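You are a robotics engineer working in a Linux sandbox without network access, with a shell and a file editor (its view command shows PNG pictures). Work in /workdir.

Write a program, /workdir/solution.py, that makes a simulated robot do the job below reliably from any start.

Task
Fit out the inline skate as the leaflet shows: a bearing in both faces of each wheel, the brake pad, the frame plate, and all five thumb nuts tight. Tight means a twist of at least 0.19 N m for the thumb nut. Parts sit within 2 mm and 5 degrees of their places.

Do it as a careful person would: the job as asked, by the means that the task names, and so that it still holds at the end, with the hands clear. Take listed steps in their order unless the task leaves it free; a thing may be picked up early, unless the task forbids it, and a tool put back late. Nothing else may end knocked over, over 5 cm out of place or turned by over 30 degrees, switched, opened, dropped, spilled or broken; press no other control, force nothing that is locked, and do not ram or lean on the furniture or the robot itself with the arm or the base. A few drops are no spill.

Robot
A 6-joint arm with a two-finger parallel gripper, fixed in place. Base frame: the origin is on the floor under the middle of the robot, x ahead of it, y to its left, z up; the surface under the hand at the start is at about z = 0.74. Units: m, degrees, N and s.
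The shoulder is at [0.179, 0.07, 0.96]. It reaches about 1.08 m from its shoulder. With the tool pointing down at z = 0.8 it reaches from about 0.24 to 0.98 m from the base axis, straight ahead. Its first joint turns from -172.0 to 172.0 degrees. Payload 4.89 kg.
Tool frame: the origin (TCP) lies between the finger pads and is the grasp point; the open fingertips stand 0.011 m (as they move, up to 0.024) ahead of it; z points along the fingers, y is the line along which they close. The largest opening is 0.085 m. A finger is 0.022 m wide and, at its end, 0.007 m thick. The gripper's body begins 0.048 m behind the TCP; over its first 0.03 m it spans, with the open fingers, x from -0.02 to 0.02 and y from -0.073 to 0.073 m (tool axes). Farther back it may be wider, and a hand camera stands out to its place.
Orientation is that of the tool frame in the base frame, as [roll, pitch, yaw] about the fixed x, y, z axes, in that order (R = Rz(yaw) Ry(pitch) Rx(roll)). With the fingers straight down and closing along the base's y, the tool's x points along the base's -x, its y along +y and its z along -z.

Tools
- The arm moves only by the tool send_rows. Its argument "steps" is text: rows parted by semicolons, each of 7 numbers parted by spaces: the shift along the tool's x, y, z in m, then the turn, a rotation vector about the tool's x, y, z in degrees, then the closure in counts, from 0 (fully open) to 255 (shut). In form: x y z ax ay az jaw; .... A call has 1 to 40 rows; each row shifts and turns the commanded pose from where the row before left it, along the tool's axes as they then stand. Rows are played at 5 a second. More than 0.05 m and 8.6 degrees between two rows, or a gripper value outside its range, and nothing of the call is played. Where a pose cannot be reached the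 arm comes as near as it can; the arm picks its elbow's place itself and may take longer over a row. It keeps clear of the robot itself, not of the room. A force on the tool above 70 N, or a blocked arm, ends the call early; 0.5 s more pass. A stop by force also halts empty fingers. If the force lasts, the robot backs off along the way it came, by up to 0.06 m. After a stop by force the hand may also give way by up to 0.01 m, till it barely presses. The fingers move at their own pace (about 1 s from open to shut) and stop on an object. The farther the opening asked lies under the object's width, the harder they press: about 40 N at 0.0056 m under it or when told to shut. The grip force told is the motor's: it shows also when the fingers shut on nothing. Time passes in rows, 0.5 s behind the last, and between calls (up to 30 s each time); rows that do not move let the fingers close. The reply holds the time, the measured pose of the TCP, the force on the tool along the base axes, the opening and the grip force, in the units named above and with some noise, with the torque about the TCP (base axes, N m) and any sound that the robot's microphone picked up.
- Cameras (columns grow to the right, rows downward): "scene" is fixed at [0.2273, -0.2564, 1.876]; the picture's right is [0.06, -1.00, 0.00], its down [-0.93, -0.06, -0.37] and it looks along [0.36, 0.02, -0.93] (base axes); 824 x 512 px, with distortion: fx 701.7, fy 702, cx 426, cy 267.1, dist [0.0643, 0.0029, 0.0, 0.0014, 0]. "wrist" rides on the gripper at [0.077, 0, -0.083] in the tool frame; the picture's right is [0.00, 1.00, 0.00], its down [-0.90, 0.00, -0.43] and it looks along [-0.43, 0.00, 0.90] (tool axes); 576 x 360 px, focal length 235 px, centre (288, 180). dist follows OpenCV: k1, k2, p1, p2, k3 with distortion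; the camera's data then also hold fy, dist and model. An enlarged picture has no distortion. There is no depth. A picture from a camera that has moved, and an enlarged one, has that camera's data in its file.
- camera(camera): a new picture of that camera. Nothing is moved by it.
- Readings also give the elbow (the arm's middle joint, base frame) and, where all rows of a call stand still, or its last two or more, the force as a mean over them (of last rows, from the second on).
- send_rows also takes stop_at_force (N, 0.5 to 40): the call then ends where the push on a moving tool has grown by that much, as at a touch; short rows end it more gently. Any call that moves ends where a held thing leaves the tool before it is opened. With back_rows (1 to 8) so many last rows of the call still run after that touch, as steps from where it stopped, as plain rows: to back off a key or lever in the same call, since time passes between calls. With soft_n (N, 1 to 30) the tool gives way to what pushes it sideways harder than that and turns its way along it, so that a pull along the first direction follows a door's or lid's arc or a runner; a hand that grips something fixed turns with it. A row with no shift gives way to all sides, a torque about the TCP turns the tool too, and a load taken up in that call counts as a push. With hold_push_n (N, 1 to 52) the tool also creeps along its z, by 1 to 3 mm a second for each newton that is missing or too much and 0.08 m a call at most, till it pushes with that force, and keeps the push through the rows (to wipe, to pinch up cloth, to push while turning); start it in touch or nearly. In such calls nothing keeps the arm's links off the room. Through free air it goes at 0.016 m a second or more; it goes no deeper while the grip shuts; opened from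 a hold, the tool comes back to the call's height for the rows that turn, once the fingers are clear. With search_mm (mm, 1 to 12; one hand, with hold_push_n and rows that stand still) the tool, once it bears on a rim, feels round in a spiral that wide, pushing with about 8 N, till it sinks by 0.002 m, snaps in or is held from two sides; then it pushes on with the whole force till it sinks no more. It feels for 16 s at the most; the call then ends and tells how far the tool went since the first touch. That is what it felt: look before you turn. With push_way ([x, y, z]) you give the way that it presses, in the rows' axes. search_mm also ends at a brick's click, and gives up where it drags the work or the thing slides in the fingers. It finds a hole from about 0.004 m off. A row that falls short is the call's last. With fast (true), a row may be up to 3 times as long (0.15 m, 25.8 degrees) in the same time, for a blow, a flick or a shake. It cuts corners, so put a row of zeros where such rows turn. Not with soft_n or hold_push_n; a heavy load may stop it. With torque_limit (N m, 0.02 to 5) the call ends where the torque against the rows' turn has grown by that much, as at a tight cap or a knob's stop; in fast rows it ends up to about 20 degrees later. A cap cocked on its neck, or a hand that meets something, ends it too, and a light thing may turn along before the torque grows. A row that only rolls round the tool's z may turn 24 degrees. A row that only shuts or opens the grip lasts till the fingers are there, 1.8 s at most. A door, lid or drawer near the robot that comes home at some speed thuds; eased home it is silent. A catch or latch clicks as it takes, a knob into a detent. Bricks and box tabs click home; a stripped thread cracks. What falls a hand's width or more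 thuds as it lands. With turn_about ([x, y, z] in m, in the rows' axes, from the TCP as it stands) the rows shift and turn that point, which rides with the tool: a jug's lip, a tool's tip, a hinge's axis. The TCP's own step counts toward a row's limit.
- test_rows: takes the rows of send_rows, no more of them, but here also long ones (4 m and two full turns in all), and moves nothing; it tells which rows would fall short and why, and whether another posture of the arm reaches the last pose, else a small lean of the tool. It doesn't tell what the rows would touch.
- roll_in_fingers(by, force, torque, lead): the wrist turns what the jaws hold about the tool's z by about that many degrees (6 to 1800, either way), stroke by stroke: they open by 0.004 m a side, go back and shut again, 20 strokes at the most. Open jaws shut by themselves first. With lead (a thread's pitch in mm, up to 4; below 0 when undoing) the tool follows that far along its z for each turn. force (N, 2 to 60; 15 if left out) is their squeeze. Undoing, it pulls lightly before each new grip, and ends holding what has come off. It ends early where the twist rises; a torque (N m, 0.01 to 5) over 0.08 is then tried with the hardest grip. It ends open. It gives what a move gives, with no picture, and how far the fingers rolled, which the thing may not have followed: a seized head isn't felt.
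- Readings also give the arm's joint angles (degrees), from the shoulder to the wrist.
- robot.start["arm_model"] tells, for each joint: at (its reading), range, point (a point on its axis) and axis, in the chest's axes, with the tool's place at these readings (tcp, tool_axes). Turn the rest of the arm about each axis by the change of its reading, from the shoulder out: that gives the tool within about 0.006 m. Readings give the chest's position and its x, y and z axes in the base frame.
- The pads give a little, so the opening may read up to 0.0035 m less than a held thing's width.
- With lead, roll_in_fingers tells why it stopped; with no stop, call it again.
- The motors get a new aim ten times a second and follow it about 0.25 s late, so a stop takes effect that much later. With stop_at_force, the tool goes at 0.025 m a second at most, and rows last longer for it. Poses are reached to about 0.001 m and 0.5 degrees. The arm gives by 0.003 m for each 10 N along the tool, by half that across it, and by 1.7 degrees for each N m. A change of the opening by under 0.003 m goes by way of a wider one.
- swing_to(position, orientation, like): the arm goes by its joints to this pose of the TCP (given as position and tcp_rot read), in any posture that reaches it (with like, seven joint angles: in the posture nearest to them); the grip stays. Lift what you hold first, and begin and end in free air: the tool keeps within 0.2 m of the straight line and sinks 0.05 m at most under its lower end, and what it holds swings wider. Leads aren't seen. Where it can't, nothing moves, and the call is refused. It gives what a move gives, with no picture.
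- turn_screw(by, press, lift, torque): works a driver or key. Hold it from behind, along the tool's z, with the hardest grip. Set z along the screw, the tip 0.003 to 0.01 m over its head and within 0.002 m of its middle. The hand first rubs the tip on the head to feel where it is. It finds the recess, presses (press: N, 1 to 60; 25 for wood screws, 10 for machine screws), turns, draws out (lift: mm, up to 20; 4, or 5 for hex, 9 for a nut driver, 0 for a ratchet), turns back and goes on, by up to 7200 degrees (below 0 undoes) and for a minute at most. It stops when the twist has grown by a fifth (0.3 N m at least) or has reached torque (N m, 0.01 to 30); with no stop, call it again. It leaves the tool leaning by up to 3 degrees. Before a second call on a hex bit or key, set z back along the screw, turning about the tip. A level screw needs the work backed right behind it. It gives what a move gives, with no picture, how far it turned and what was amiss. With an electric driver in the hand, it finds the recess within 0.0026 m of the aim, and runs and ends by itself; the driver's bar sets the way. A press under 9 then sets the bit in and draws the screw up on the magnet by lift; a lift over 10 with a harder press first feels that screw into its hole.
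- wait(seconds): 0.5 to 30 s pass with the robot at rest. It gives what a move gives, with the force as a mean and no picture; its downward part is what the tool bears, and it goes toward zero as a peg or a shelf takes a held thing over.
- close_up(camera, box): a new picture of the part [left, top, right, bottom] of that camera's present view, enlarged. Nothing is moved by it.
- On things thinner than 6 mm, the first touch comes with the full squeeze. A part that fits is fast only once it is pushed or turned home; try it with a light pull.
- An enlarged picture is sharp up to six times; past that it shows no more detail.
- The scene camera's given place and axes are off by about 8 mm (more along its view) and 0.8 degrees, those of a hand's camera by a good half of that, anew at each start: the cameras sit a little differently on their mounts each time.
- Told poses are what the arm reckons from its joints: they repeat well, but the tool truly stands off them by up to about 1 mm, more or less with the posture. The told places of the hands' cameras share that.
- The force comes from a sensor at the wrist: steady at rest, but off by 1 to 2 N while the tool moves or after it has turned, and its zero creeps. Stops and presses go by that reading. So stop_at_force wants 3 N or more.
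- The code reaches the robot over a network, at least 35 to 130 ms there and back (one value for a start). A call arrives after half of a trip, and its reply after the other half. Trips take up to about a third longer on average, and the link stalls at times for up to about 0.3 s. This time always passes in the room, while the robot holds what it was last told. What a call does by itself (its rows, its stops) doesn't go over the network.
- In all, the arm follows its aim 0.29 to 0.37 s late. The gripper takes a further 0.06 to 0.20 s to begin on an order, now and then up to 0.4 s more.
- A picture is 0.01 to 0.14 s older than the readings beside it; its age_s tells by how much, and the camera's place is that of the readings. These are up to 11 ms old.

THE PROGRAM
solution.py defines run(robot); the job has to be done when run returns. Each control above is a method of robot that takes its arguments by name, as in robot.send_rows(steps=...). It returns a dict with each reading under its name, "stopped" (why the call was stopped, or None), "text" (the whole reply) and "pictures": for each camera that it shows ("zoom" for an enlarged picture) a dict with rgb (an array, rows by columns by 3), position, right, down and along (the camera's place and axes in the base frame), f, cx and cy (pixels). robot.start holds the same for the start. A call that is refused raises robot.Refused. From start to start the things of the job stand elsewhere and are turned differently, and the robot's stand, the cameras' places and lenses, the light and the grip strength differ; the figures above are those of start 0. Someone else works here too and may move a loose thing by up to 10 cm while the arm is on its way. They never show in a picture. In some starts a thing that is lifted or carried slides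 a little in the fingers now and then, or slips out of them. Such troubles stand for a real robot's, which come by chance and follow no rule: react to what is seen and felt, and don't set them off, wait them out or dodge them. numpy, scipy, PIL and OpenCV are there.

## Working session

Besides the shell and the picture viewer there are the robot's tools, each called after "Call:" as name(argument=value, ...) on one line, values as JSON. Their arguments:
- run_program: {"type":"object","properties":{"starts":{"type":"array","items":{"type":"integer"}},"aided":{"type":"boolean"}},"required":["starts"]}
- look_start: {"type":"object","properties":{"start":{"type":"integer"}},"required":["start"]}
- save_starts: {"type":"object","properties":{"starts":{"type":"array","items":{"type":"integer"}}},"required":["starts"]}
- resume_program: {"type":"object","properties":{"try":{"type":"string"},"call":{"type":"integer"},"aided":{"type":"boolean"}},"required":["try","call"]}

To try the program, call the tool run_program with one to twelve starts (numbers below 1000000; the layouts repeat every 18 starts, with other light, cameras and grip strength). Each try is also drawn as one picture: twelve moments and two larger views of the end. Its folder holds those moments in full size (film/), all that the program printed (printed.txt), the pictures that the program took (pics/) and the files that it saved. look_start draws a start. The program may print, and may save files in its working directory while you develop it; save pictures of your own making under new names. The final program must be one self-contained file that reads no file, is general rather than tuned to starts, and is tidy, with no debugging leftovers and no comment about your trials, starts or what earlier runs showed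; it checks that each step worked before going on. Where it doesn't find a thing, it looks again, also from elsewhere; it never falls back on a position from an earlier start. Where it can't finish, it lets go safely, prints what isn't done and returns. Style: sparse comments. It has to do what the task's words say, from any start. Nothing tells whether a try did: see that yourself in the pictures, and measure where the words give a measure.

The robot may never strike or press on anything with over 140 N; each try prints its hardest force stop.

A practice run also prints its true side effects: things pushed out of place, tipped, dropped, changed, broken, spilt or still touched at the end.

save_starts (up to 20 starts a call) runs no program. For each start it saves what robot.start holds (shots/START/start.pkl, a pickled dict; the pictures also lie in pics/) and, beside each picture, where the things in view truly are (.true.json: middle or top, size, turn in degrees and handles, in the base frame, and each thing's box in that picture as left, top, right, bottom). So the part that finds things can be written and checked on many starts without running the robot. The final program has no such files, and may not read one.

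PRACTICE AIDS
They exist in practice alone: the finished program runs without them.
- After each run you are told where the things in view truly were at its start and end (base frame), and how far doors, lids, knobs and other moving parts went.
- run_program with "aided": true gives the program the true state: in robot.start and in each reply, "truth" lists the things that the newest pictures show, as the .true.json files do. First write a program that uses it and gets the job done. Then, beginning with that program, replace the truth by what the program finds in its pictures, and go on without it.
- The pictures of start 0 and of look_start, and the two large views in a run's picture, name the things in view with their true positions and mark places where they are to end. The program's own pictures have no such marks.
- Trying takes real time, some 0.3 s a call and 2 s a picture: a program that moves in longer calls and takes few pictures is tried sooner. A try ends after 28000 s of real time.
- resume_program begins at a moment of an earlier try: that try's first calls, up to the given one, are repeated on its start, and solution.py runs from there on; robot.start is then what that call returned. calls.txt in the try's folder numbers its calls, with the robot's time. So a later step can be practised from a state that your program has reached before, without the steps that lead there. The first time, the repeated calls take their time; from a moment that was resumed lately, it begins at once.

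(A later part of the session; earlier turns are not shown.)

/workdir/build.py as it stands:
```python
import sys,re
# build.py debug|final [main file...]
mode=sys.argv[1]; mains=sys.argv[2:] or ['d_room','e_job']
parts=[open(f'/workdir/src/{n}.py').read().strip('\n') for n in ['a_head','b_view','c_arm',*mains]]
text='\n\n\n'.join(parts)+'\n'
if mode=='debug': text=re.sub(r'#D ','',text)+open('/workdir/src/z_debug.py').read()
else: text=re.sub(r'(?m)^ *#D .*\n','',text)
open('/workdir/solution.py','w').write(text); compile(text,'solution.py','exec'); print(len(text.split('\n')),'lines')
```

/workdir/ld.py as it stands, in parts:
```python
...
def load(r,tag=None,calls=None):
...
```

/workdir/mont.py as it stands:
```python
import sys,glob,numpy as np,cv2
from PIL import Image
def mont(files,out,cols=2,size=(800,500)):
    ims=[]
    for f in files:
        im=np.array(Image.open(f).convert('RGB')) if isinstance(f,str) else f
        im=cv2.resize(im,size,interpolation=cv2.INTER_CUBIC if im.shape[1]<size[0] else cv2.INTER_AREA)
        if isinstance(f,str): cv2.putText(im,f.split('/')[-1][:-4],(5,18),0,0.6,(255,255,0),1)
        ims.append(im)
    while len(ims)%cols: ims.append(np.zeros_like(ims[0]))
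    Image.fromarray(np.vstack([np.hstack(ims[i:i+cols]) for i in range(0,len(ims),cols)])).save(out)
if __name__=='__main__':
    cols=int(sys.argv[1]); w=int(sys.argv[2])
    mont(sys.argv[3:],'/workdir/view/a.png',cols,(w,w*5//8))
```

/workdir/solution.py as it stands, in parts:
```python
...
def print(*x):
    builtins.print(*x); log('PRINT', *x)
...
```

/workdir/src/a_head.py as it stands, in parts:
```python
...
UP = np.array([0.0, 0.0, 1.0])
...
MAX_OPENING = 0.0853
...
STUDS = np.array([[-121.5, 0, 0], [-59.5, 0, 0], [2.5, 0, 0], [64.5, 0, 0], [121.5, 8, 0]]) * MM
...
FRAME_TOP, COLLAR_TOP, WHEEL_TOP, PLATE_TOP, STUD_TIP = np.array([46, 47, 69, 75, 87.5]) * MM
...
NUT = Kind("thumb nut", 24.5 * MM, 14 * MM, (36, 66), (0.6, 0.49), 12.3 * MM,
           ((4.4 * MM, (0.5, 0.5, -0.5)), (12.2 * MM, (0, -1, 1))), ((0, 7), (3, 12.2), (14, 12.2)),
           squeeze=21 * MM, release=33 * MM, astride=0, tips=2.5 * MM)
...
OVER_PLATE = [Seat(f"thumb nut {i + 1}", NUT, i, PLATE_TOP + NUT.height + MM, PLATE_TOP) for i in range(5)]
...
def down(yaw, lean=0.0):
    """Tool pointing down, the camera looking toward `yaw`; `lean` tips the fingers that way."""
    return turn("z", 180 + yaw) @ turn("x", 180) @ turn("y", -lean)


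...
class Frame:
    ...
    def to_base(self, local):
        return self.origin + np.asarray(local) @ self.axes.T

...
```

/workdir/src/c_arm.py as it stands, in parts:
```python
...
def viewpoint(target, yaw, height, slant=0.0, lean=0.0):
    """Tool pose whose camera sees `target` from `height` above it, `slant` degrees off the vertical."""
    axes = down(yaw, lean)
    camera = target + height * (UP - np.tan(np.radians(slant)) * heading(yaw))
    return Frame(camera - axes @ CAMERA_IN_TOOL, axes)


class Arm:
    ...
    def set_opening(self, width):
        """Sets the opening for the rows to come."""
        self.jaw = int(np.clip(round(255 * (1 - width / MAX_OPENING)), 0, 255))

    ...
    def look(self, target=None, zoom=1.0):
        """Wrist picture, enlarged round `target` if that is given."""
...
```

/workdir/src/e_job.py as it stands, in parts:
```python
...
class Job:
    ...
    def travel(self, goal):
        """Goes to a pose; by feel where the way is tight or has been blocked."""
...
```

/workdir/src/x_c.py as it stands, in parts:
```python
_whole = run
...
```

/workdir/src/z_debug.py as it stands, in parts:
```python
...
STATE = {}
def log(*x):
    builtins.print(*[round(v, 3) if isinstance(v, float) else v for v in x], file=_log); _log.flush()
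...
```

```bash
cd /workdir && for r in $(ls -d runs/02[4-9]* runs/03[012]*); do [ -f $r/log.txt ] || continue; n=$(grep -c "TWIST" $r/log.txt); echo "## $r $n"; done | tr '\n' ' '; echo; for r in 031_start27 031_start28; do echo "#### $r"; sed -n '/===== thumb nut 1/,$p' runs/$r/log.txt | grep -E "=====|TWIST|feel top|rolled" | cut -c1-260 | sed -e 's/.*fingers rolled/   rolled/' ; done
```

```text
## runs/024_start53 0 ## runs/025_start20 0 ## runs/025_start21 0 ## runs/025_start22 0 ## runs/025_start53 11 ## runs/026_start20 0 ## runs/027_start53 0 ## runs/028_start53 0 ## runs/029_start20 0 ## runs/029_start23 9 ## runs/029_start24 11 ## runs/029_start26 14 ## runs/030_start53 0 ## runs/031_start27 11 ## runs/031_start28 11 ## runs/031_start29 14 ## runs/031_start30 10 ## runs/031_start31 7 ## runs/031_start33 11 ## runs/031_start34 10 ## runs/031_start40 10 ## runs/032_start31 10 ## runs/032_start41 10 ## runs/032_start42 10 ## runs/032_start49 10 
#### 031_start27
===== thumb nut 1 413 755.7
   feel top [-121.5    0.     0. ] rise 8.3
   rolled: 1060.0', 'strokes: 7']
   rolled: 900.0', 'strokes: 6']
   rolled: 181.0', 'strokes: 4', 'stopped: the twist at the wrist rose to the torque asked for']
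TWIST [0.29] idle -0.06 open -0.05
   feel top [-121.5    0.     0. ] rise 0.4
===== thumb nut 2 457 990.5
   feel top [-59.5   0.    0. ] rise 7.8
   rolled: 1070.0', 'strokes: 7']
   rolled: 900.0', 'strokes: 6']
   rolled: 181.0', 'strokes: 4', 'stopped: the twist at the wrist rose to the torque asked for']
TWIST [0.29] idle -0.04 open -0.04
   feel top [-59.5   0.    0. ] rise 0.4
===== thumb nut 3 499 1220.4
   feel top [2.5 0.  0. ] rise 7.8
   rolled: 1070.0', 'strokes: 7']
   rolled: 900.0', 'strokes: 6']
   rolled: 191.0', 'strokes: 4', 'stopped: the twist at the wrist rose to the torque asked for']
TWIST [0.28 0.28 0.3 ] idle -0.02 open -0.01
   feel top [2.5 0.  0. ] rise 0.2
===== thumb nut 4 541 1448.5
   feel top [64.5  0.   0. ] rise 7.8
   rolled: 1080.0', 'strokes: 7']
   rolled: 900.0', 'strokes: 6']
   rolled: 181.0', 'strokes: 4', 'stopped: the twist at the wrist rose to the torque asked for']
TWIST [0.26 0.2  0.17 0.14 0.17 0.28 0.32] idle -0.03 open 0.01
   feel top [64.5  0.   0. ] rise 0.4
===== thumb nut 5 630 1739.8
   feel top [121.5   8.    0. ] rise 7.1
   rolled: 1080.0', 'strokes: 7']
   rolled: 900.0', 'strokes: 6']
   rolled: 236.0', 'strokes: 4', 'stopped: the twist at the wrist rose to the torque asked for']
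TWIST [0.14 0.08 0.16 0.19 0.24 0.26 0.35] idle -0.02 open 0.02
   feel top [121.5   8.    0. ] rise -0.7
===== try thumb nut 1 680 1980.1
TWIST [0.04 0.03 0.04 0.04 0.06 0.04 0.08 0.08 0.06 0.08 0.06 0.08 0.08 0.1  0.03 0.11 0.11 0.11 0.11 0.11 0.12 0.12 0.14 0.14 0.12 0.14 0.14 0.17 0.15 0.15 0.17 0.17 0.15] idle -0.03 open 0.10
   feel top [-121.5    0.     0. ] rise -0.0
   rolled: 38.0', 'strokes: 2', 'stopped: the twist at the wrist rose to the torque asked for']
TWIST [0.3] idle -0.02 open -0.02
   feel top [-121.5    0.     0. ] rise -0.1
===== try thumb nut 2 753 2088.9
TWIST [0.28 0.27 0.34] idle -0.03 open -0.02
   feel top [-59.5   0.    0. ] rise 0.4
===== try thumb nut 3 772 2116.2
TWIST [0.37] idle -0.03 open -0.02
   feel top [2.5 0.  0. ] rise 0.2
===== try thumb nut 4 792 2146.2
TWIST [0.28 0.24 0.21 0.16 0.09 0.18 0.3 ] idle -0.01 open 0.01
   feel top [64.5  0.   0. ] rise 0.5
===== try thumb nut 5 817 2180.2
TWIST [0.24 0.22 0.19 0.16 0.08 0.19 0.26 0.36] idle 0.00 open 0.03
   feel top [121.5   8.    0. ] rise -0.7
#### 031_start28
===== thumb nut 1 446 807.4
   feel top [-121.5    0.     0. ] rise 7.5
   rolled: 1060.0', 'strokes: 7']
   rolled: 900.0', 'strokes: 6']
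   rolled: 181.0', 'strokes: 4', 'stopped: the twist at the wrist rose to the torque asked for']
TWIST [0.24 0.2  0.16 0.12 0.11 0.22 0.3 ] idle -0.03 open 0.00
   feel top [-121.5    0.     0. ] rise 0.1
===== thumb nut 2 493 1038.5
   feel top [-59.5   0.    0. ] rise 7.5
   rolled: 1070.0', 'strokes: 7']
   rolled: 900.0', 'strokes: 6']
   rolled: 181.0', 'strokes: 4', 'stopped: the twist at the wrist rose to the torque asked for']
TWIST [0.29] idle -0.03 open -0.02
   feel top [-59.5   0.    0. ] rise -0.1
===== thumb nut 3 545 1279.9
   feel top [2.5 0.  0. ] rise 7.6
   rolled: 1070.0', 'strokes: 7']
   rolled: 900.0', 'strokes: 6']
   rolled: 126.0', 'strokes: 3', 'stopped: the twist at the wrist rose to the torque asked for']
TWIST [0.06 0.17 0.28 0.3 ] idle -0.03 open -0.02
   feel top [2.5 0.  0. ] rise 0.2
===== thumb nut 4 590 1505.3
   feel top [64.5  0.   0. ] rise 7.6
   rolled: 1080.0', 'strokes: 7']
   rolled: 900.0', 'strokes: 6']
   rolled: 126.0', 'strokes: 3', 'stopped: the twist at the wrist rose to the torque asked for']
TWIST [0.1  0.11 0.23 0.3 ] idle -0.03 open -0.01
   feel top [64.5  0.   0. ] rise 0.2
===== thumb nut 5 634 1730.1
   feel top [121.5   8.    0. ] rise 6.7
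   rolled: 1080.0', 'strokes: 7']
   rolled: 900.0', 'strokes: 6']
   rolled: 230.0', 'strokes: 4', 'stopped: the twist at the wrist rose to the torque asked for']
TWIST [0.19 0.23 0.24 0.18 0.18 0.13 0.03 0.16 0.21 0.3 ] idle -0.01 open 0.01
   feel top [121.5   8.    0. ] rise -1.0
===== try thumb nut 1 696 1991.5
TWIST [0.24 0.21 0.16 0.12 0.09 0.19 0.32] idle -0.02 open 0.00
   feel top [-121.5    0.     0. ] rise 0.0
===== try thumb nut 2 722 2030.3
TWIST [0.02 0.02 0.03 0.03 0.03 0.03 0.05 0.05 0.03 0.04 0.05 0.04 0.04 0.05 0.04 0.05 0.05 0.06 0.07 0.07 0.07 0.07 0.08 0.08 0.08 0.09 0.09 0.1  0.08 0.1  0.1  0.11 0.09] idle -0.02 open 0.05
   feel top [-59.5   0.    0. ] rise -0.3
   rolled: 77.0', 'strokes: 3', 'stopped: the twist at the wrist rose to the torque asked for']
TWIST [0.22 0.17 0.12 0.1  0.12 0.23 0.36] idle -0.01 open -0.01
   feel top [-59.5   0.    0. ] rise -0.4
===== try thumb nut 3 798 2141.1
TWIST [0.12 0.06 0.16 0.28 0.3 ] idle -0.01 open -0.01
   feel top [2.5 0.  0. ] rise 0.0
===== try thumb nut 4 822 2175.0
TWIST [0.12 0.04 0.14 0.27 0.36] idle -0.01 open 0.00
   feel top [64.5  0.   0. ] rise 0.1
===== try thumb nut 5 844 2205.4
TWIST [0.34] idle -0.01 open 0.00
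   feel top [121.5   8.    0. ] rise -0.9
```

```bash
cd /workdir && for s in 100 101 102 103 105 106 107; do echo "## $s $(cat runs/033_start$s/printed.txt | tail -1)"; awk '{ if ($4=="roll_in_fingers") printf "%d@%d(%.0fs) ", $1, $2, $2-p; p=$2; n=$1} END{print "end", n, p}' runs/033_start$s/calls.txt; done; for r in 029_start26 031_start29 029_start24 031_start33 025_start53; do echo "#### $r"; sed -n '/===== thumb nut 1/,$p' runs/$r/log.txt | grep -E "=====|TWIST|rolled" | cut -c1-260 | sed -e 's/.*fingers rolled/   rolled/' | grep -v "rolled: \(900\|10[0-9][0-9]\)" | cut -c1-200; done
```

```text
## 100 The skate is fitted out; the nuts bore 0.28, 0.26, 0.31, 0.29, 0.27 N m.
416@833(67s) 417@897(64s) 418@933(36s) 477@1079(67s) 478@1142(64s) 479@1177(35s) 535@1325(67s) 536@1390(64s) 537@1416(26s) 596@1565(66s) 597@1629(64s) 598@1655(26s) 675@1834(67s) 676@1898(64s) 677@1934(36s) 733@2017(14s) 922@2271(17s) 1127@2564(28s) 1221@2695(14s) 1428@2975(13s) end 1614 3216.2
## 101 The skate is fitted out; the nuts bore 0.34, 0.30, 0.33, 0.32, 0.38 N m.
445@891(67s) 446@954(63s) 447@988(34s) 493@1128(67s) 494@1192(63s) 495@1227(36s) 544@1372(66s) 545@1436(64s) 546@1471(34s) 595@1615(66s) 596@1679(64s) 597@1714(35s) 642@1853(66s) 643@1917(64s) 644@1954(37s) 731@2081(15s) end 981 2461.8
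## 102 The skate is fitted out; the nuts bore 0.28, 0.30, 0.35, 0.28, 0.33 N m.
410@833(65s) 411@896(63s) 412@921(26s) 464@1065(65s) 465@1129(64s) 466@1154(26s) 528@1319(66s) 529@1382(63s) 530@1407(25s) 594@1572(65s) 595@1635(63s) 596@1660(25s) 659@1827(66s) 660@1890(63s) 661@1926(35s) end 835 2170.8
## 103 The skate is fitted out; the nuts bore 0.32, 0.31, 0.33, 0.30, 0.37 N m.
415@841(67s) 416@906(64s) 417@941(36s) 464@1087(69s) 465@1152(65s) 466@1187(35s) 513@1332(68s) 514@1398(66s) 515@1423(26s) 564@1568(67s) 565@1633(65s) 566@1659(26s) 669@1887(68s) 670@1951(64s) 671@1987(36s) 776@2150(16s) 929@2381(15s) end 1171 2750.4
## 105 The skate is fitted out; the nuts bore 0.31, 0.32, 0.32, 0.28, 0.33 N m.
405@854(66s) 406@918(64s) 407@944(26s) 456@1084(67s) 457@1148(64s) 458@1174(26s) 505@1312(67s) 506@1376(64s) 507@1402(26s) 557@1545(68s) 558@1611(66s) 559@1636(25s) 667@1898(67s) 668@1963(65s) 669@1998(35s) end 816 2210.4
## 106 The skate is fitted out; the nuts bore 0.30, 0.31, 0.36, 0.35, 0.32 N m.
419@841(66s) 420@904(63s) 421@930(26s) 511@1127(67s) 512@1192(65s) 513@1218(26s) 558@1356(66s) 559@1421(65s) 560@1447(26s) 619@1610(68s) 620@1676(65s) 621@1701(26s) 678@1860(66s) 679@1925(65s) 680@1960(36s) 784@2125(28s) end 997 2436.0
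## 107 The skate is fitted out; the nuts bore 0.35, 0.44, 0.39, 0.30, 0.30 N m.
489@925(65s) 490@989(64s) 491@1024(36s) 538@1159(65s) 539@1222(64s) 540@1257(35s) 583@1389(66s) 584@1452(63s) 585@1487(35s) 631@1622(66s) 632@1686(63s) 633@1720(35s) 729@1945(66s) 730@2009(64s) 731@2045(37s) 813@2162(16s) end 1046 2505.1
#### 029_start26
===== thumb nut 1 404 773.2
   rolled: 181.0', 'strokes: 4', 'stopped: the twist at the wrist rose to the torque asked for']
TWIST [0.28 0.26 0.28 0.27 0.21 0.17 0.14 0.08 0.11 0.2  0.31] idle 0.04 loaded 0.270 bore 0.300
===== thumb nut 2 459 1016.4
   rolled: 181.0', 'strokes: 4', 'stopped: the twist at the wrist rose to the torque asked for']
TWIST [0.27 0.12 0.28 0.31] idle 0.00 loaded 0.265 bore 0.270
===== thumb nut 3 510 1259.5
   rolled: 127.0', 'strokes: 3', 'stopped: the twist at the wrist rose to the torque asked for']
TWIST [0.43] idle 0.01 loaded 0.380 bore 0.360
===== thumb nut 4 558 1492.5
   rolled: 132.0', 'strokes: 3', 'stopped: the twist at the wrist rose to the torque asked for']
TWIST [0.05 0.15 0.2  0.23 0.26 0.26 0.26 0.27 0.4 ] idle 0.01 loaded 0.360 bore 0.380
===== thumb nut 5 611 1731.5
   rolled: 226.0', 'strokes: 4', 'stopped: the twist at the wrist rose to the torque asked for']
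TWIST [0.24 0.24 0.25 0.24 0.24 0.19 0.15 0.13 0.11 0.12 0.15 0.26 0.36] idle -0.02 loaded 0.130 bore 0.165
   rolled: 0.0', 'strokes: 2', 'stopped: the twist at the wrist rose to the torque asked for']
TWIST [0.3] idle -0.02 loaded 0.160 bore 0.140
TWIST [0.29] idle -0.01 loaded 0.125 bore 0.130
   rolled: 0.0', 'strokes: 2', 'stopped: the twist at the wrist rose to the torque asked for']
TWIST [0.28 0.33] idle 0.02 loaded 0.190 bore 0.210
===== try thumb nut 1 740 2106.2
TWIST [0.36] idle 0.04 loaded 0.345 bore 0.340
===== try thumb nut 2 763 2142.6
TWIST [0.38] idle 0.01 loaded 0.305 bore 0.305
===== try thumb nut 3 785 2174.2
TWIST [0.41] idle 0.01 loaded 0.240 bore 0.270
===== try thumb nut 4 808 2206.9
TWIST [0.28] idle 0.03 loaded 0.255 bore 0.280
===== try thumb nut 5 831 2239.6
TWIST [0.24 0.29] idle -0.01 loaded 0.195 bore 0.210
   rolled: 0.0', 'strokes: 2', 'stopped: the twist at the wrist rose to the torque asked for']
TWIST [0.21 0.26 0.33] idle 0.01 loaded 0.205 bore 0.215
#### 031_start29
===== thumb nut 1 388 726.3
   rolled: 201.0', 'strokes: 4', 'stopped: the twist at the wrist rose to the torque asked for']
TWIST [0.15 0.28 0.23 0.23 0.2  0.17 0.14 0.1  0.08 0.07 0.18 0.28] idle -0.06 open -0.03
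===== thumb nut 2 443 964.1
   rolled: 200.0', 'strokes: 4', 'stopped: the twist at the wrist rose to the torque asked for']
TWIST [0.02 0.11 0.21 0.29] idle -0.07 open -0.05
===== thumb nut 3 490 1196.5
   rolled: 212.0', 'strokes: 4', 'stopped: the twist at the wrist rose to the torque asked for']
TWIST [0.16 0.13 0.11 0.09 0.03 0.12 0.24 0.27 0.29] idle -0.05 open -0.01
===== thumb nut 4 540 1432.5
   rolled: 200.0', 'strokes: 4', 'stopped: the twist at the wrist rose to the torque asked for']
TWIST [0.06 0.03 0.14 0.23 0.3 ] idle -0.06 open -0.03
===== thumb nut 5 585 1662.5
   rolled: 257.0', 'strokes: 4', 'stopped: the twist at the wrist rose to the torque asked for']
TWIST [ 0.06  0.05 -0.01  0.08  0.15  0.2   0.29] idle -0.04 open -0.01
===== try thumb nut 1 643 1905.9
TWIST [0.18 0.29] idle -0.07 open -0.06
===== try thumb nut 2 664 1940.4
TWIST [0.03 0.1  0.19 0.27 0.03 0.05 0.06 0.06 0.07 0.06 0.07 0.06 0.06 0.09 0.1  0.09 0.09 0.09 0.09 0.11 0.11 0.1  0.11 0.11 0.12 0.12 0.13 0.13 0.14 0.15 0.15 0.14 0.16] idle -0.06 open 0.07
   rolled: 141.0', 'strokes: 4', 'stopped: the twist at the wrist rose to the torque asked for']
TWIST [0.05 0.15 0.26 0.28 0.25 0.22 0.19 0.16 0.14 0.1  0.1  0.2  0.31] idle -0.07 open 0.00
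===== try thumb nut 3 748 2066.7
TWIST [0.21 0.18 0.16 0.12 0.09 0.03 0.12 0.21 0.31] idle -0.05 open 0.01
===== try thumb nut 4 773 2099.2
TWIST [ 0.08 -0.01  0.1   0.2   0.29] idle -0.04 open -0.02
===== try thumb nut 5 797 2132.3
TWIST [0.14 0.12 0.09 0.03 0.09 0.17 0.27 0.24 0.22 0.2  0.18 0.18 0.16 0.12 0.07 0.15 0.24] idle -0.04 open 0.01
   rolled: 20.0', 'strokes: 2', 'stopped: the twist at the wrist rose to the torque asked for']
TWIST [0.15 0.14 0.12 0.09 0.07 0.09 0.17 0.26 0.26 0.23 0.21 0.2  0.18 0.14 0.11 0.05 0.16 0.24] idle -0.04 open 0.02
TWIST [0.18 0.15 0.15 0.12 0.08 0.04 0.11 0.23 0.24 0.26 0.26 0.23 0.21 0.18 0.15 0.11 0.1  0.2  0.27] idle -0.04 open 0.05
   rolled: 0.0', 'strokes: 2', 'stopped: the twist at the wrist rose to the torque asked for']
TWIST [ 0.22  0.21  0.15  0.12  0.1   0.06 -0.01  0.1   0.22  0.3 ] idle -0.04 open 0.01
#### 029_start24
===== thumb nut 1 376 704.0
   rolled: 200.0', 'strokes: 4', 'stopped: the twist at the wrist rose to the torque asked for']
TWIST [0.1  0.06 0.03 0.13 0.2  0.28 0.22 0.21 0.18 0.15 0.14 0.11 0.09 0.04 0.04 0.12 0.19 0.26] idle -0.02 loaded 0.230 bore 0.240
===== thumb nut 2 441 949.7
   rolled: 201.0', 'strokes: 4', 'stopped: the twist at the wrist rose to the torque asked for']
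TWIST [0.12 0.07 0.09 0.04 0.12 0.21 0.26 0.23 0.22 0.2  0.16 0.15 0.12 0.1  0.07 0.03 0.1  0.18 0.27] idle -0.01 loaded 0.150 bore 0.135
   rolled: 1.0', 'strokes: 2', 'stopped: the twist at the wrist rose to the torque asked for']
TWIST [0.14 0.1  0.08 0.06 0.05 0.14 0.2  0.29] idle 0.00 loaded 0.245 bore 0.235
===== thumb nut 3 535 1245.0
   rolled: 181.0', 'strokes: 4', 'stopped: the twist at the wrist rose to the torque asked for']
TWIST [0.26 0.24 0.19 0.18 0.14 0.11 0.11 0.06 0.04 0.05 0.14 0.21 0.28 0.22 0.19 0.16 0.15 0.09 0.09 0.06 0.06 0.04 0.12 0.21 0.26] idle -0.02 loaded 0.210 bore 0.225
===== thumb nut 4 608 1504.4
   rolled: 181.0', 'strokes: 4', 'stopped: the twist at the wrist rose to the torque asked for']
TWIST [ 0.01  0.1   0.18  0.26  0.21  0.18  0.16  0.15  0.12  0.09  0.07  0.04 -0.    0.09  0.15  0.23] idle 0.01 loaded 0.185 bore 0.180
   rolled: 8.0', 'strokes: 2', 'stopped: the twist at the wrist rose to the torque asked for']
TWIST [0.06 0.03 0.15 0.21 0.28 0.28 0.21 0.18 0.17 0.15 0.12 0.09 0.09 0.06 0.07 0.15 0.23 0.29] idle -0.01 loaded 0.260 bore 0.255
===== thumb nut 5 712 1810.9
   rolled: 239.0', 'strokes: 4', 'stopped: the twist at the wrist rose to the torque asked for']
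TWIST [0.17 0.17 0.17 0.19 0.17 0.14 0.11 0.09 0.06 0.02 0.03 0.14 0.17 0.19 0.2  0.18 0.19 0.16 0.13 0.11 0.06 0.07 0.02 0.05 0.12 0.16 0.23] idle 0.00 loaded 0.120 bore 0.135
   rolled: 0.0', 'strokes: 2', 'stopped: the twist at the wrist rose to the torque asked for']
TWIST [ 0.11  0.16  0.21  0.22  0.17  0.1   0.14  0.08  0.07  0.04  0.   -0.03  0.02  0.07  0.13  0.15  0.23] idle 0.00 loaded 0.155 bore 0.150
TWIST [ 0.01  0.11  0.15  0.24  0.17  0.14  0.1   0.11  0.1   0.04  0.01 -0.03 -0.02  0.01 -0.03  0.14  0.17  0.12  0.11  0.1   0.02  0.04  0.01 -0.01 -0.05 -0.03  0.07  0.14  0.17  0.15  0.1   0.11  
   rolled: 20.0', 'strokes: 2', 'stopped: the twist at the wrist rose to the torque asked for']
TWIST [ 0.01 -0.02  0.05  0.12  0.18  0.16  0.23  0.18  0.17  0.16  0.14  0.12  0.09  0.03  0.08  0.16  0.21  0.22  0.21  0.2   0.18  0.17  0.13  0.09  0.11  0.05  0.02  0.12  0.18  0.25] idle -0.01 l
TWIST [0.07 0.05 0.03 0.12 0.18 0.24 0.2  0.19 0.15 0.14 0.14 0.12 0.07 0.07 0.01 0.1  0.16 0.2  0.26] idle 0.01 loaded 0.165 bore 0.145
#### 031_start33
===== thumb nut 1 372 739.4
   rolled: 126.0', 'strokes: 3', 'stopped: the twist at the wrist rose to the torque asked for']
TWIST [0.26 0.22 0.2  0.17 0.14 0.12 0.08 0.05 0.15 0.25 0.3 ] idle -0.02 open 0.02
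===== thumb nut 2 423 977.3
   rolled: 126.0', 'strokes: 3', 'stopped: the twist at the wrist rose to the torque asked for']
TWIST [0.26 0.23 0.18 0.17 0.12 0.1  0.09 0.03 0.12 0.24 0.32] idle -0.01 open 0.03
===== thumb nut 3 475 1215.3
   rolled: 126.0', 'strokes: 3', 'stopped: the twist at the wrist rose to the torque asked for']
TWIST [0.21 0.2  0.17 0.14 0.1  0.1  0.03 0.1  0.2  0.3 ] idle 0.01 open 0.06
===== thumb nut 4 568 1513.6
   rolled: 1100.0', 'strokes: 7']
   rolled: 126.0', 'strokes: 3', 'stopped: the twist at the wrist rose to the torque asked for']
TWIST [0.2  0.17 0.15 0.12 0.09 0.07 0.07 0.12 0.27 0.26 0.23 0.21 0.16 0.16 0.12 0.1  0.1  0.22 0.3 ] idle 0.01 open 0.07
===== thumb nut 5 629 1762.6
   rolled: 1100.0', 'strokes: 7']
   rolled: 200.0', 'strokes: 4', 'stopped: the twist at the wrist rose to the torque asked for']
TWIST [0.17 0.15 0.15 0.12 0.1  0.08 0.07 0.15 0.23 0.26 0.24 0.24 0.2  0.21 0.17 0.15 0.12 0.09 0.18 0.27] idle -0.01 open 0.06
   rolled: 7.0', 'strokes: 2', 'stopped: the twist at the wrist rose to the torque asked for']
TWIST [0.23 0.21 0.21 0.18 0.15 0.15 0.12 0.08 0.03 0.15 0.23 0.27] idle 0.03 open 0.07
===== try thumb nut 1 736 2105.1
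TWIST [0.24 0.2  0.18 0.15 0.15 0.08 0.1  0.03 0.15 0.26 0.29] idle -0.01 open 0.03
===== try thumb nut 2 766 2151.3
TWIST [0.29] idle -0.01 open 0.01
===== try thumb nut 3 783 2178.2
TWIST [0.23 0.21 0.18 0.16 0.13 0.1  0.05 0.13 0.23 0.31] idle 0.00 open 0.05
===== try thumb nut 4 809 2215.4
TWIST [0.18 0.17 0.16 0.12 0.09 0.06 0.1  0.21 0.3 ] idle 0.01 open 0.05
===== try thumb nut 5 837 2256.6
TWIST [0.16 0.23 0.22 0.2  0.17 0.16 0.14 0.1  0.07 0.06 0.15 0.23 0.29] idle 0.01 open 0.06
#### 025_start53
===== thumb nut 1 397 761.3
   rolled: 226.0', 'strokes: 4', 'stopped: the twist at the wrist rose to the torque asked for']
TWIST [0.05 0.13 0.24 0.29] idle -0.03
===== thumb nut 2 445 995.7
   rolled: 201.0', 'strokes: 4', 'stopped: the twist at the wrist rose to the torque asked for']
TWIST [0.17 0.13 0.13 0.09 0.04 0.12 0.21 0.3 ] idle -0.05
===== thumb nut 3 497 1232.3
   rolled: 201.0', 'strokes: 4', 'stopped: the twist at the wrist rose to the torque asked for']
TWIST [0.1  0.08 0.01 0.04 0.17 0.28 0.23 0.21 0.17 0.15 0.14 0.08 0.04 0.06 0.14 0.26 0.28 0.21 0.21 0.17 0.15 0.11 0.08 0.07 0.15] idle -0.03
===== thumb nut 4 561 1480.9
   rolled: 201.0', 'strokes: 4', 'stopped: the twist at the wrist rose to the torque asked for']
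TWIST [0.07 0.02 0.08 0.17 0.29] idle -0.05
===== thumb nut 5 610 1717.0
   rolled: 252.0', 'strokes: 4', 'stopped: the twist at the wrist rose to the torque asked for']
TWIST [ 0.1   0.07  0.05 -0.01  0.08  0.12  0.17  0.2   0.17  0.17  0.17  0.2   0.14  0.11  0.08  0.02  0.06  0.14  0.21  0.23  0.2   0.14  0.12  0.11  0.08] idle 0.01
   rolled: 20.0', 'strokes: 2', 'stopped: the twist at the wrist rose to the torque asked for']
TWIST [0.22 0.2  0.14 0.16 0.07 0.1  0.04 0.07 0.16 0.26 0.32] idle -0.01
===== second pass
TWIST [0.04 0.14 0.26 0.28 0.23 0.21 0.17 0.15 0.14 0.08 0.   0.17 0.28 0.27 0.24 0.2  0.18 0.18 0.12 0.11 0.07 0.18 0.29] idle -0.06
TWIST [0.15 0.12 0.1  0.08 0.   0.07 0.17 0.27 0.03 0.01 0.03 0.03 0.04 0.06 0.04 0.04 0.06 0.06 0.04 0.06 0.07 0.03 0.04 0.06 0.07] idle -0.04
TWIST [0.11 0.08 0.06 0.08 0.15 0.25 0.22 0.22 0.21 0.17 0.14 0.11 0.09 0.09 0.19 0.28] idle -0.03
TWIST [0.08 0.02 0.1  0.22 0.3 ] idle -0.02
TWIST [ 0.23  0.22  0.16  0.18  0.16  0.1   0.08 -0.04  0.11  0.17  0.26  0.23  0.21  0.19  0.16  0.14  0.08  0.06  0.1   0.18  0.25  0.23  0.26  0.2   0.16] idle -0.01
```

```bash
cd /workdir && ls view pics | head -60; python3 - <<'E'
from ld import *
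import glob
for r in ['040_start247','040_start256']:
    V=load(r,'learn_bench')
    print([(v.call,v.tag) for v in V][:4])
E
grep -l leaflet runs/00*/solution.py runs/01*/solution.py 2>/dev/null | head; ls runs | head -30
```

```text
pics:

view:
a.png
b.png
m0.png
m1.png
m2.png
[(3, 'find_skate/learn_bench'), (5, 'learn_bench'), (7, 'survey/learn_bench'), (9, 'survey/learn_bench')]
[(3, 'find_skate/learn_bench'), (5, 'learn_bench'), (7, 'survey/learn_bench'), (9, 'survey/learn_bench')]
runs/018_start14/solution.py
runs/019_start18/solution.py
runs/019_start19/solution.py
runs/019_start25/solution.py
runs/019_start35/solution.py
002_start1
003_start0
004_start14
005_start14
006_start14
007_start14
008_start14
009_start14
010_start14
011_start14
012_start14
012_start2
013_start14
014_start0
014_start1
014_start2
014_start3
014_start4
014_start5
014_start6
014_start7
014_start8
015_start10
015_start11
015_start12
015_start13
015_start14
015_start15
015_start16
015_start17
```

```bash
cd /workdir && ls runs/002_start1/pics runs/003_start0/pics | head -90 | tr '\n' ' '; python3 - <<'E'
import glob
from mont import mont
from PIL import Image
import numpy as np
fs=sorted(glob.glob('runs/002_start1/pics/*.png'))[:20]
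mont([np.array(Image.open(f).convert('RGB')) for f in fs],'view/a.png',5,(384,240))
print(fs)
E
```

```text
runs/002_start1/pics: 000_scene.json 000_scene.png 000_wrist.json 000_wrist.png  runs/003_start0/pics: 000_scene.json 000_scene.png 000_wrist.json 000_wrist.png 001_zoom.json 001_zoom.png 002_zoom.json 002_zoom.png 003_zoom.json 003_zoom.png 004_zoom.json 004_zoom.png 005_zoom.json 005_zoom.png 006_zoom.json 006_zoom.png ['runs/002_start1/pics/000_scene.png', 'runs/002_start1/pics/000_wrist.png']
```

View /workdir/view/a.png

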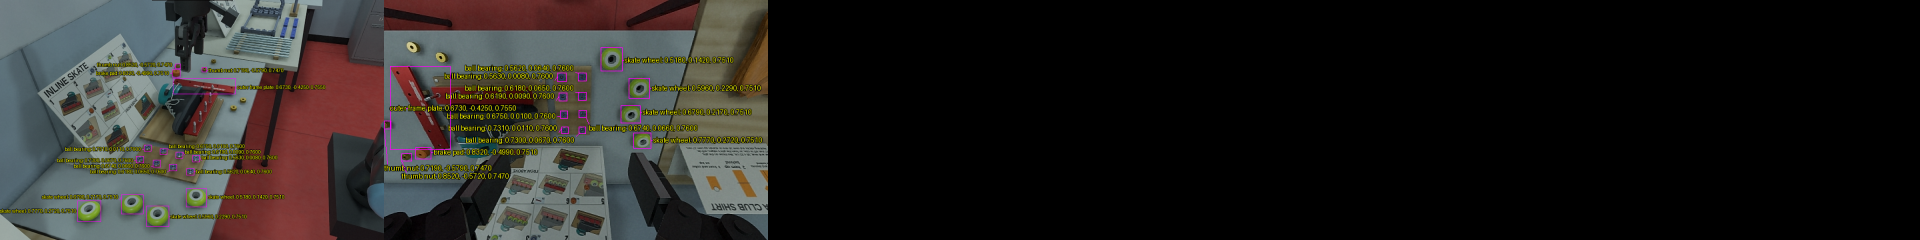

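```bash
cd /workdir && python3 - <<'E'
import glob
from mont import mont
from PIL import Image
import numpy as np
fs=sorted(glob.glob('runs/003_start0/pics/*zoom.png'))
mont([np.array(Image.open(f).convert('RGB')) for f in fs],'view/a.png',3,(660,410))
E
ls runs/004_start14/pics | tr '\n' ' '
```

```text
000_scene.json 000_scene.png 000_wrist.json 000_wrist.png 002_wrist.json 002_wrist.png 003_wrist.json 003_wrist.png 005_wrist.json 005_wrist.png 006_zoom.json 006_zoom.png 011_wrist.json 011_wrist.png 012_zoom.json 012_zoom.png 014_wrist.json 014_wrist.png 018_wrist.json 018_wrist.png 022_wrist.json 022_wrist.png 
```

View /workdir/view/a.png

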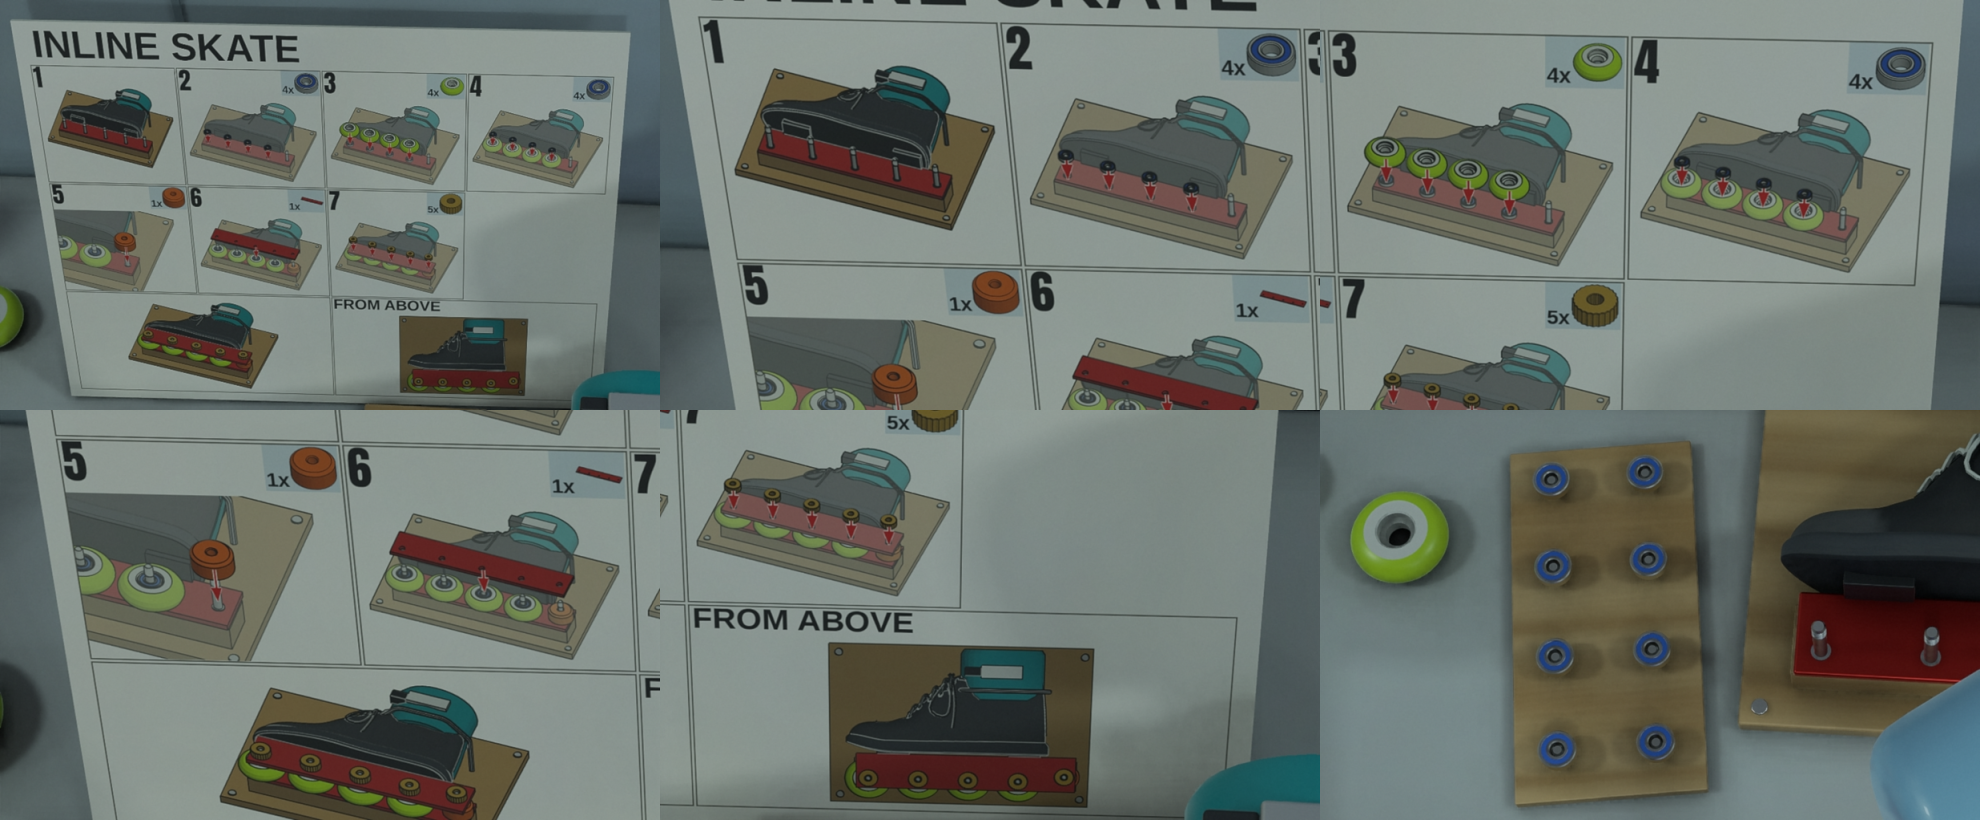

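```bash
cd /workdir && python3 - <<'E'
import pickle
keys={}
for s,o in ((312,(4,3,2,1,0)),(227,(4,0,2,1,3)),(246,(2,4,0,3,1)),(291,(4,0,1,2,3))):
    d=pickle.load(open(f'shots/{s}/start.pkl','rb'))
    keys[round(float(d['pictures']['scene']['position'][0]),3)]=o
print(keys)
open('src/x_d.py','w').write('''_whole = run
ORDERS = %r
def state(job, which):
    a, room = job.arm, job.room
    a.set_opening(MAX_OPENING)
    for i in which:
        target = room.skate.to_base(STUDS[i] + (PLATE_TOP + 0.003) * UP)
        job.travel(viewpoint(target, room.facing, 0.012, 86, 48))
        a.look(target, 6)
    job.travel(Frame(room.skate.to_base([0, 0.02, 0.28]), down(room.facing)))
    a.look()
    log("STATE", STATE["calls"], sorted((t["name"][:5], t["centre"][1], t["yaw"], t["tilt"], t["foot_top_z"]) for t in STATE.get("truth", []) if t["name"][:5] in ("thumb", "outer", "skate", "brake")))
def run(robot):
    key = min(ORDERS, key=lambda k: abs(k - robot.start["pictures"]["scene"]["position"][0]))
    OVER_PLATE[:] = [OVER_PLATE[i] for i in ORDERS[key]]
    log("ORDER", ORDERS[key])
    plain_fit, plain_plate, plain_check = Job.fit, Job.fit_frame_plate, Job.check_nuts
    def fit(self, seat):
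        plain_fit(self, seat)
        if seat.kind is NUT: state(self, range(5))
    def plate(self):
        plain_plate(self); state(self, range(5))
    def check(self):
        plain_check(self); state(self, range(5))
    Job.fit, Job.fit_frame_plate, Job.check_nuts = fit, plate, check
    _whole(robot)
''' % keys)
E
python3 build.py debug d_room e_job x_d
```

```text
{0.608: (4, 3, 2, 1, 0), 0.744: (4, 0, 2, 1, 3), 0.302: (2, 4, 0, 3, 1), -0.008: (4, 0, 1, 2, 3)}
1834 lines
```

Call:
run_program(starts=[312,227,246,291], aided=true)

```text
start 312: the program ran to its end; ended at 772 s after 428 calls; force stops 0; side effects: none; picture: runs/042_start312/film.png
truly, at the start (base frame, m): ball bearing middle [0.638, -0.053, 0.76], turned -134.0 degrees; ball bearing middle [0.599, -0.093, 0.76], turned -134.0 degrees; ball bearing middle [0.679, -0.092, 0.76], turned -134.0 degrees; ball bearing middle [0.64, -0.132, 0.76], turned -134.0 degrees; ball bearing middle [0.719, -0.131, 0.76], turned -134.0 degrees; ball bearing middle [0.68, -0.171, 0.76], turned -134.0 degrees; ball bearing middle [0.759, -0.17, 0.76], turned -134.0 degrees; ball bearing middle [0.72, -0.21, 0.76], turned -134.0 degrees; skate wheel middle [0.716, 0.111, 0.751], turned 114.0 degrees; skate wheel middle [0.783, -0.016, 0.751], turned 83.0 degrees; skate wheel middle [0.556, -0.011, 0.751], turned -5.0 degrees; skate wheel middle [0.903, -0.119, 0.751], turned 24.0 degrees; brake pad middle [0.308, -0.666, 0.751], turned -130.0 degrees; outer frame plate middle [0.318, -0.472, 0.755], turned -44.0 degrees; thumb nut middle [0.283, -0.302, 0.747], turned 153.0 degrees; thumb nut middle [0.091, -0.601, 0.747], turned -149.0 degrees
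truly, at the end (base frame, m): skate wheel middle [0.495, -0.211, 0.798], turned 114.0 degrees; skate wheel middle [0.452, -0.256, 0.798], turned 83.0 degrees; skate wheel middle [0.54, -0.168, 0.798], turned 0.0 degrees; skate wheel middle [0.408, -0.299, 0.798], turned -5.0 degrees; brake pad middle [0.373, -0.346, 0.798], turned -152.0 degrees; outer frame plate middle [0.462, -0.261, 0.813], turned -135.0 degrees; thumb nut middle [0.283, -0.302, 0.747], turned 153.0 degrees; thumb nut middle [0.091, -0.601, 0.747], turned -149.0 degrees; thumb nut middle [0.563, -0.536, 0.747], turned 36.0 degrees; thumb nut middle [0.179, -0.377, 0.747], turned -128.0 degrees; thumb nut middle [0.499, -0.542, 0.747], turned 159.0 degrees; frame rest middle [0.318, -0.472, 0.746], turned -44.0 degrees; bearing board middle [0.679, -0.132, 0.751], turned -134.0 degrees; leaflet middle [0.763, -0.367, 0.873], turned -135.0 degrees
Stopped: the arm is blocked.
Not done: frame plate, thumb nut 5, thumb nut 4, thumb nut 3, thumb nut 2, thumb nut 1, all nuts tight.

start 227: the program ran to its end; ended at 2296 s after 865 calls; force stops 0; side effects: none; picture: runs/042_start227/film.png
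truly, at the start (base frame, m): ball bearing middle [0.78, -0.103, 0.76], turned -131.0 degrees; ball bearing middle [0.743, -0.145, 0.76], turned -131.0 degrees; ball bearing middle [0.822, -0.139, 0.76], turned -131.0 degrees; ball bearing middle [0.785, -0.182, 0.76], turned -131.0 degrees; ball bearing middle [0.864, -0.176, 0.76], turned -131.0 degrees; ball bearing middle [0.828, -0.218, 0.76], turned -131.0 degrees; ball bearing middle [0.907, -0.213, 0.76], turned -131.0 degrees; ball bearing middle [0.87, -0.255, 0.76], turned -131.0 degrees; skate wheel middle [0.543, -0.275, 0.751], turned -9.0 degrees; skate wheel middle [0.845, 0.037, 0.751], turned 171.0 degrees; skate wheel middle [0.965, 0.028, 0.751], turned 128.0 degrees; skate wheel middle [1.009, -0.078, 0.751], turned -149.0 degrees; brake pad middle [0.544, -0.749, 0.751], turned -169.0 degrees; outer frame plate middle [0.419, -0.516, 0.755], turned -40.0 degrees; thumb nut middle [0.565, -0.619, 0.747], turned 141.0 degrees; thumb nut middle [0.437, -0.34, 0.747], turned 79.0 degrees
truly, at the end (base frame, m): skate wheel middle [0.681, -0.239, 0.798], turned 10.0 degrees; skate wheel middle [0.637, -0.282, 0.798], turned 171.0 degrees; skate wheel middle [0.594, -0.327, 0.798], turned 130.0 degrees; skate wheel middle [0.549, -0.37, 0.798], turned -125.0 degrees; brake pad middle [0.515, -0.416, 0.798], turned -162.0 degrees; outer frame plate middle [0.603, -0.331, 0.812], turned -135.0 degrees; thumb nut middle [0.549, -0.37, 0.823], turned 141.0 degrees; thumb nut middle [0.515, -0.416, 0.822], turned -21.0 degrees; thumb nut middle [0.681, -0.238, 0.822], turned -134.0 degrees; thumb nut middle [0.593, -0.326, 0.823], turned -50.0 degrees; thumb nut middle [0.637, -0.282, 0.823],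 turned 115.0 degrees; frame rest middle [0.419, -0.517, 0.746], turned -40.0 degrees; bearing board middle [0.825, -0.179, 0.751], turned -131.0 degrees; leaflet middle [0.897, -0.442, 0.873], turned -136.0 degrees
The skate is fitted out; the nuts bore 0.30, 0.30, 0.37, 0.29, 0.37 N m.

start 246: the program ran to its end; ended at 2327 s after 937 calls; force stops 0; side effects: none; picture: runs/042_start246/film.png
truly, at the start (base frame, m): ball bearing middle [0.616, -0.017, 0.76], turned -90.0 degrees; ball bearing middle [0.616, -0.073, 0.76], turned -90.0 degrees; ball bearing middle [0.672, -0.017, 0.76], turned -90.0 degrees; ball bearing middle [0.672, -0.073, 0.76], turned -90.0 degrees; ball bearing middle [0.728, -0.017, 0.76], turned -90.0 degrees; ball bearing middle [0.728, -0.073, 0.76], turned -90.0 degrees; ball bearing middle [0.784, -0.017, 0.76], turned -90.0 degrees; ball bearing middle [0.784, -0.073, 0.76], turned -90.0 degrees; skate wheel middle [0.577, 0.191, 0.751], turned 47.0 degrees; skate wheel middle [0.56, -0.19, 0.751], turned -68.0 degrees; skate wheel middle [0.902, 0.108, 0.751], turned -111.0 degrees; skate wheel middle [0.74, 0.068, 0.751], turned -143.0 degrees; brake pad middle [0.642, -0.652, 0.751], turned 5.0 degrees; outer frame plate middle [0.743, -0.535, 0.755], turned -12.0 degrees; thumb nut middle [0.54, -0.666, 0.747], turned -169.0 degrees; thumb nut middle [0.562, -0.374, 0.747], turned 76.0 degrees
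truly, at the end (base frame, m): skate wheel middle [0.65, -0.249, 0.798], turned 48.0 degrees; skate wheel middle [0.65, -0.187, 0.798], turned -67.0 degrees; skate wheel middle [0.65, -0.373, 0.798], turned -65.0 degrees; skate wheel middle [0.65, -0.312, 0.798], turned -143.0 degrees; brake pad middle [0.658, -0.43, 0.798], turned 3.0 degrees; outer frame plate middle [0.661, -0.308, 0.812], turned -90.0 degrees; thumb nut middle [0.658, -0.43, 0.822], turned 101.0 degrees; thumb nut middle [0.65, -0.311, 0.823], turned 75.0 degrees; thumb nut middle [0.65, -0.373, 0.823], turned 40.0 degrees; thumb nut middle [0.65, -0.187, 0.822], turned -29.0 degrees; thumb nut middle [0.65, -0.249, 0.823], turned 62.0 degrees; frame rest middle [0.743, -0.535, 0.746], turned -12.0 degrees; bearing board middle [0.7, -0.045, 0.751], turned -90.0 degrees; leaflet middle [0.942, -0.165, 0.873], turned -91.0 degrees
The skate is fitted out; the nuts bore 0.32, 0.28, 0.29, 0.28, 0.33 N m.

start 291: the program ran to its end; ended at 966 s after 464 calls; force stops 0; side effects: none; picture: runs/042_start291/film.png
truly, at the start (base frame, m): ball bearing middle [0.516, 0.133, 0.76], turned -90.0 degrees; ball bearing middle [0.516, 0.077, 0.76], turned -90.0 degrees; ball bearing middle [0.572, 0.133, 0.76], turned -90.0 degrees; ball bearing middle [0.572, 0.077, 0.76], turned -90.0 degrees; ball bearing middle [0.628, 0.133, 0.76], turned -90.0 degrees; ball bearing middle [0.628, 0.077, 0.76], turned -90.0 degrees; ball bearing middle [0.684, 0.133, 0.76], turned -90.0 degrees; ball bearing middle [0.684, 0.077, 0.76], turned -90.0 degrees; skate wheel middle [0.566, 0.307, 0.751], turned 16.0 degrees; skate wheel middle [0.431, 0.032, 0.751], turned 126.0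 degrees; skate wheel middle [0.653, 0.217, 0.751], turned -14.0 degrees; skate wheel middle [0.816, 0.235, 0.751], turned -98.0 degrees; brake pad middle [0.455, -0.226, 0.751], turned -2.0 degrees; outer frame plate middle [0.6, -0.405, 0.755], turned 0.0 degrees; thumb nut middle [0.669, -0.608, 0.747], turned 49.0 degrees; thumb nut middle [0.484, -0.326, 0.747], turned 109.0 degrees
truly, at the end (base frame, m): skate wheel middle [0.55, -0.099, 0.798], turned 16.0 degrees; skate wheel middle [0.55, -0.037, 0.798], turned 161.0 degrees; skate wheel middle [0.551, -0.161, 0.798], turned -13.0 degrees; skate wheel middle [0.55, -0.223, 0.798], turned -119.0 degrees; brake pad middle [0.558, -0.28, 0.798], turned -3.0 degrees; outer frame plate middle [0.561, -0.159, 0.814], turned -90.0 degrees; thumb nut middle [0.669, -0.608, 0.747], turned 49.0 degrees; thumb nut middle [0.558, -0.28, 0.822], turned 8.0 degrees; thumb nut middle [0.536, -0.543, 0.747], turned -36.0 degrees; thumb nut middle [0.586, -0.474, 0.747], turned 160.0 degrees; thumb nut middle [0.502, -0.491, 0.747], turned -136.0 degrees; frame rest middle [0.6, -0.405, 0.746], turned 0.0 degrees; bearing board middle [0.6, 0.105, 0.751], turned -90.0 degrees; leaflet middle [0.843, -0.038, 0.873], turned -89.0 degrees
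Stopped: the arm is blocked.
Not done: thumb nut 5, thumb nut 1, thumb nut 2, thumb nut 3, thumb nut 4, all nuts tight.
```

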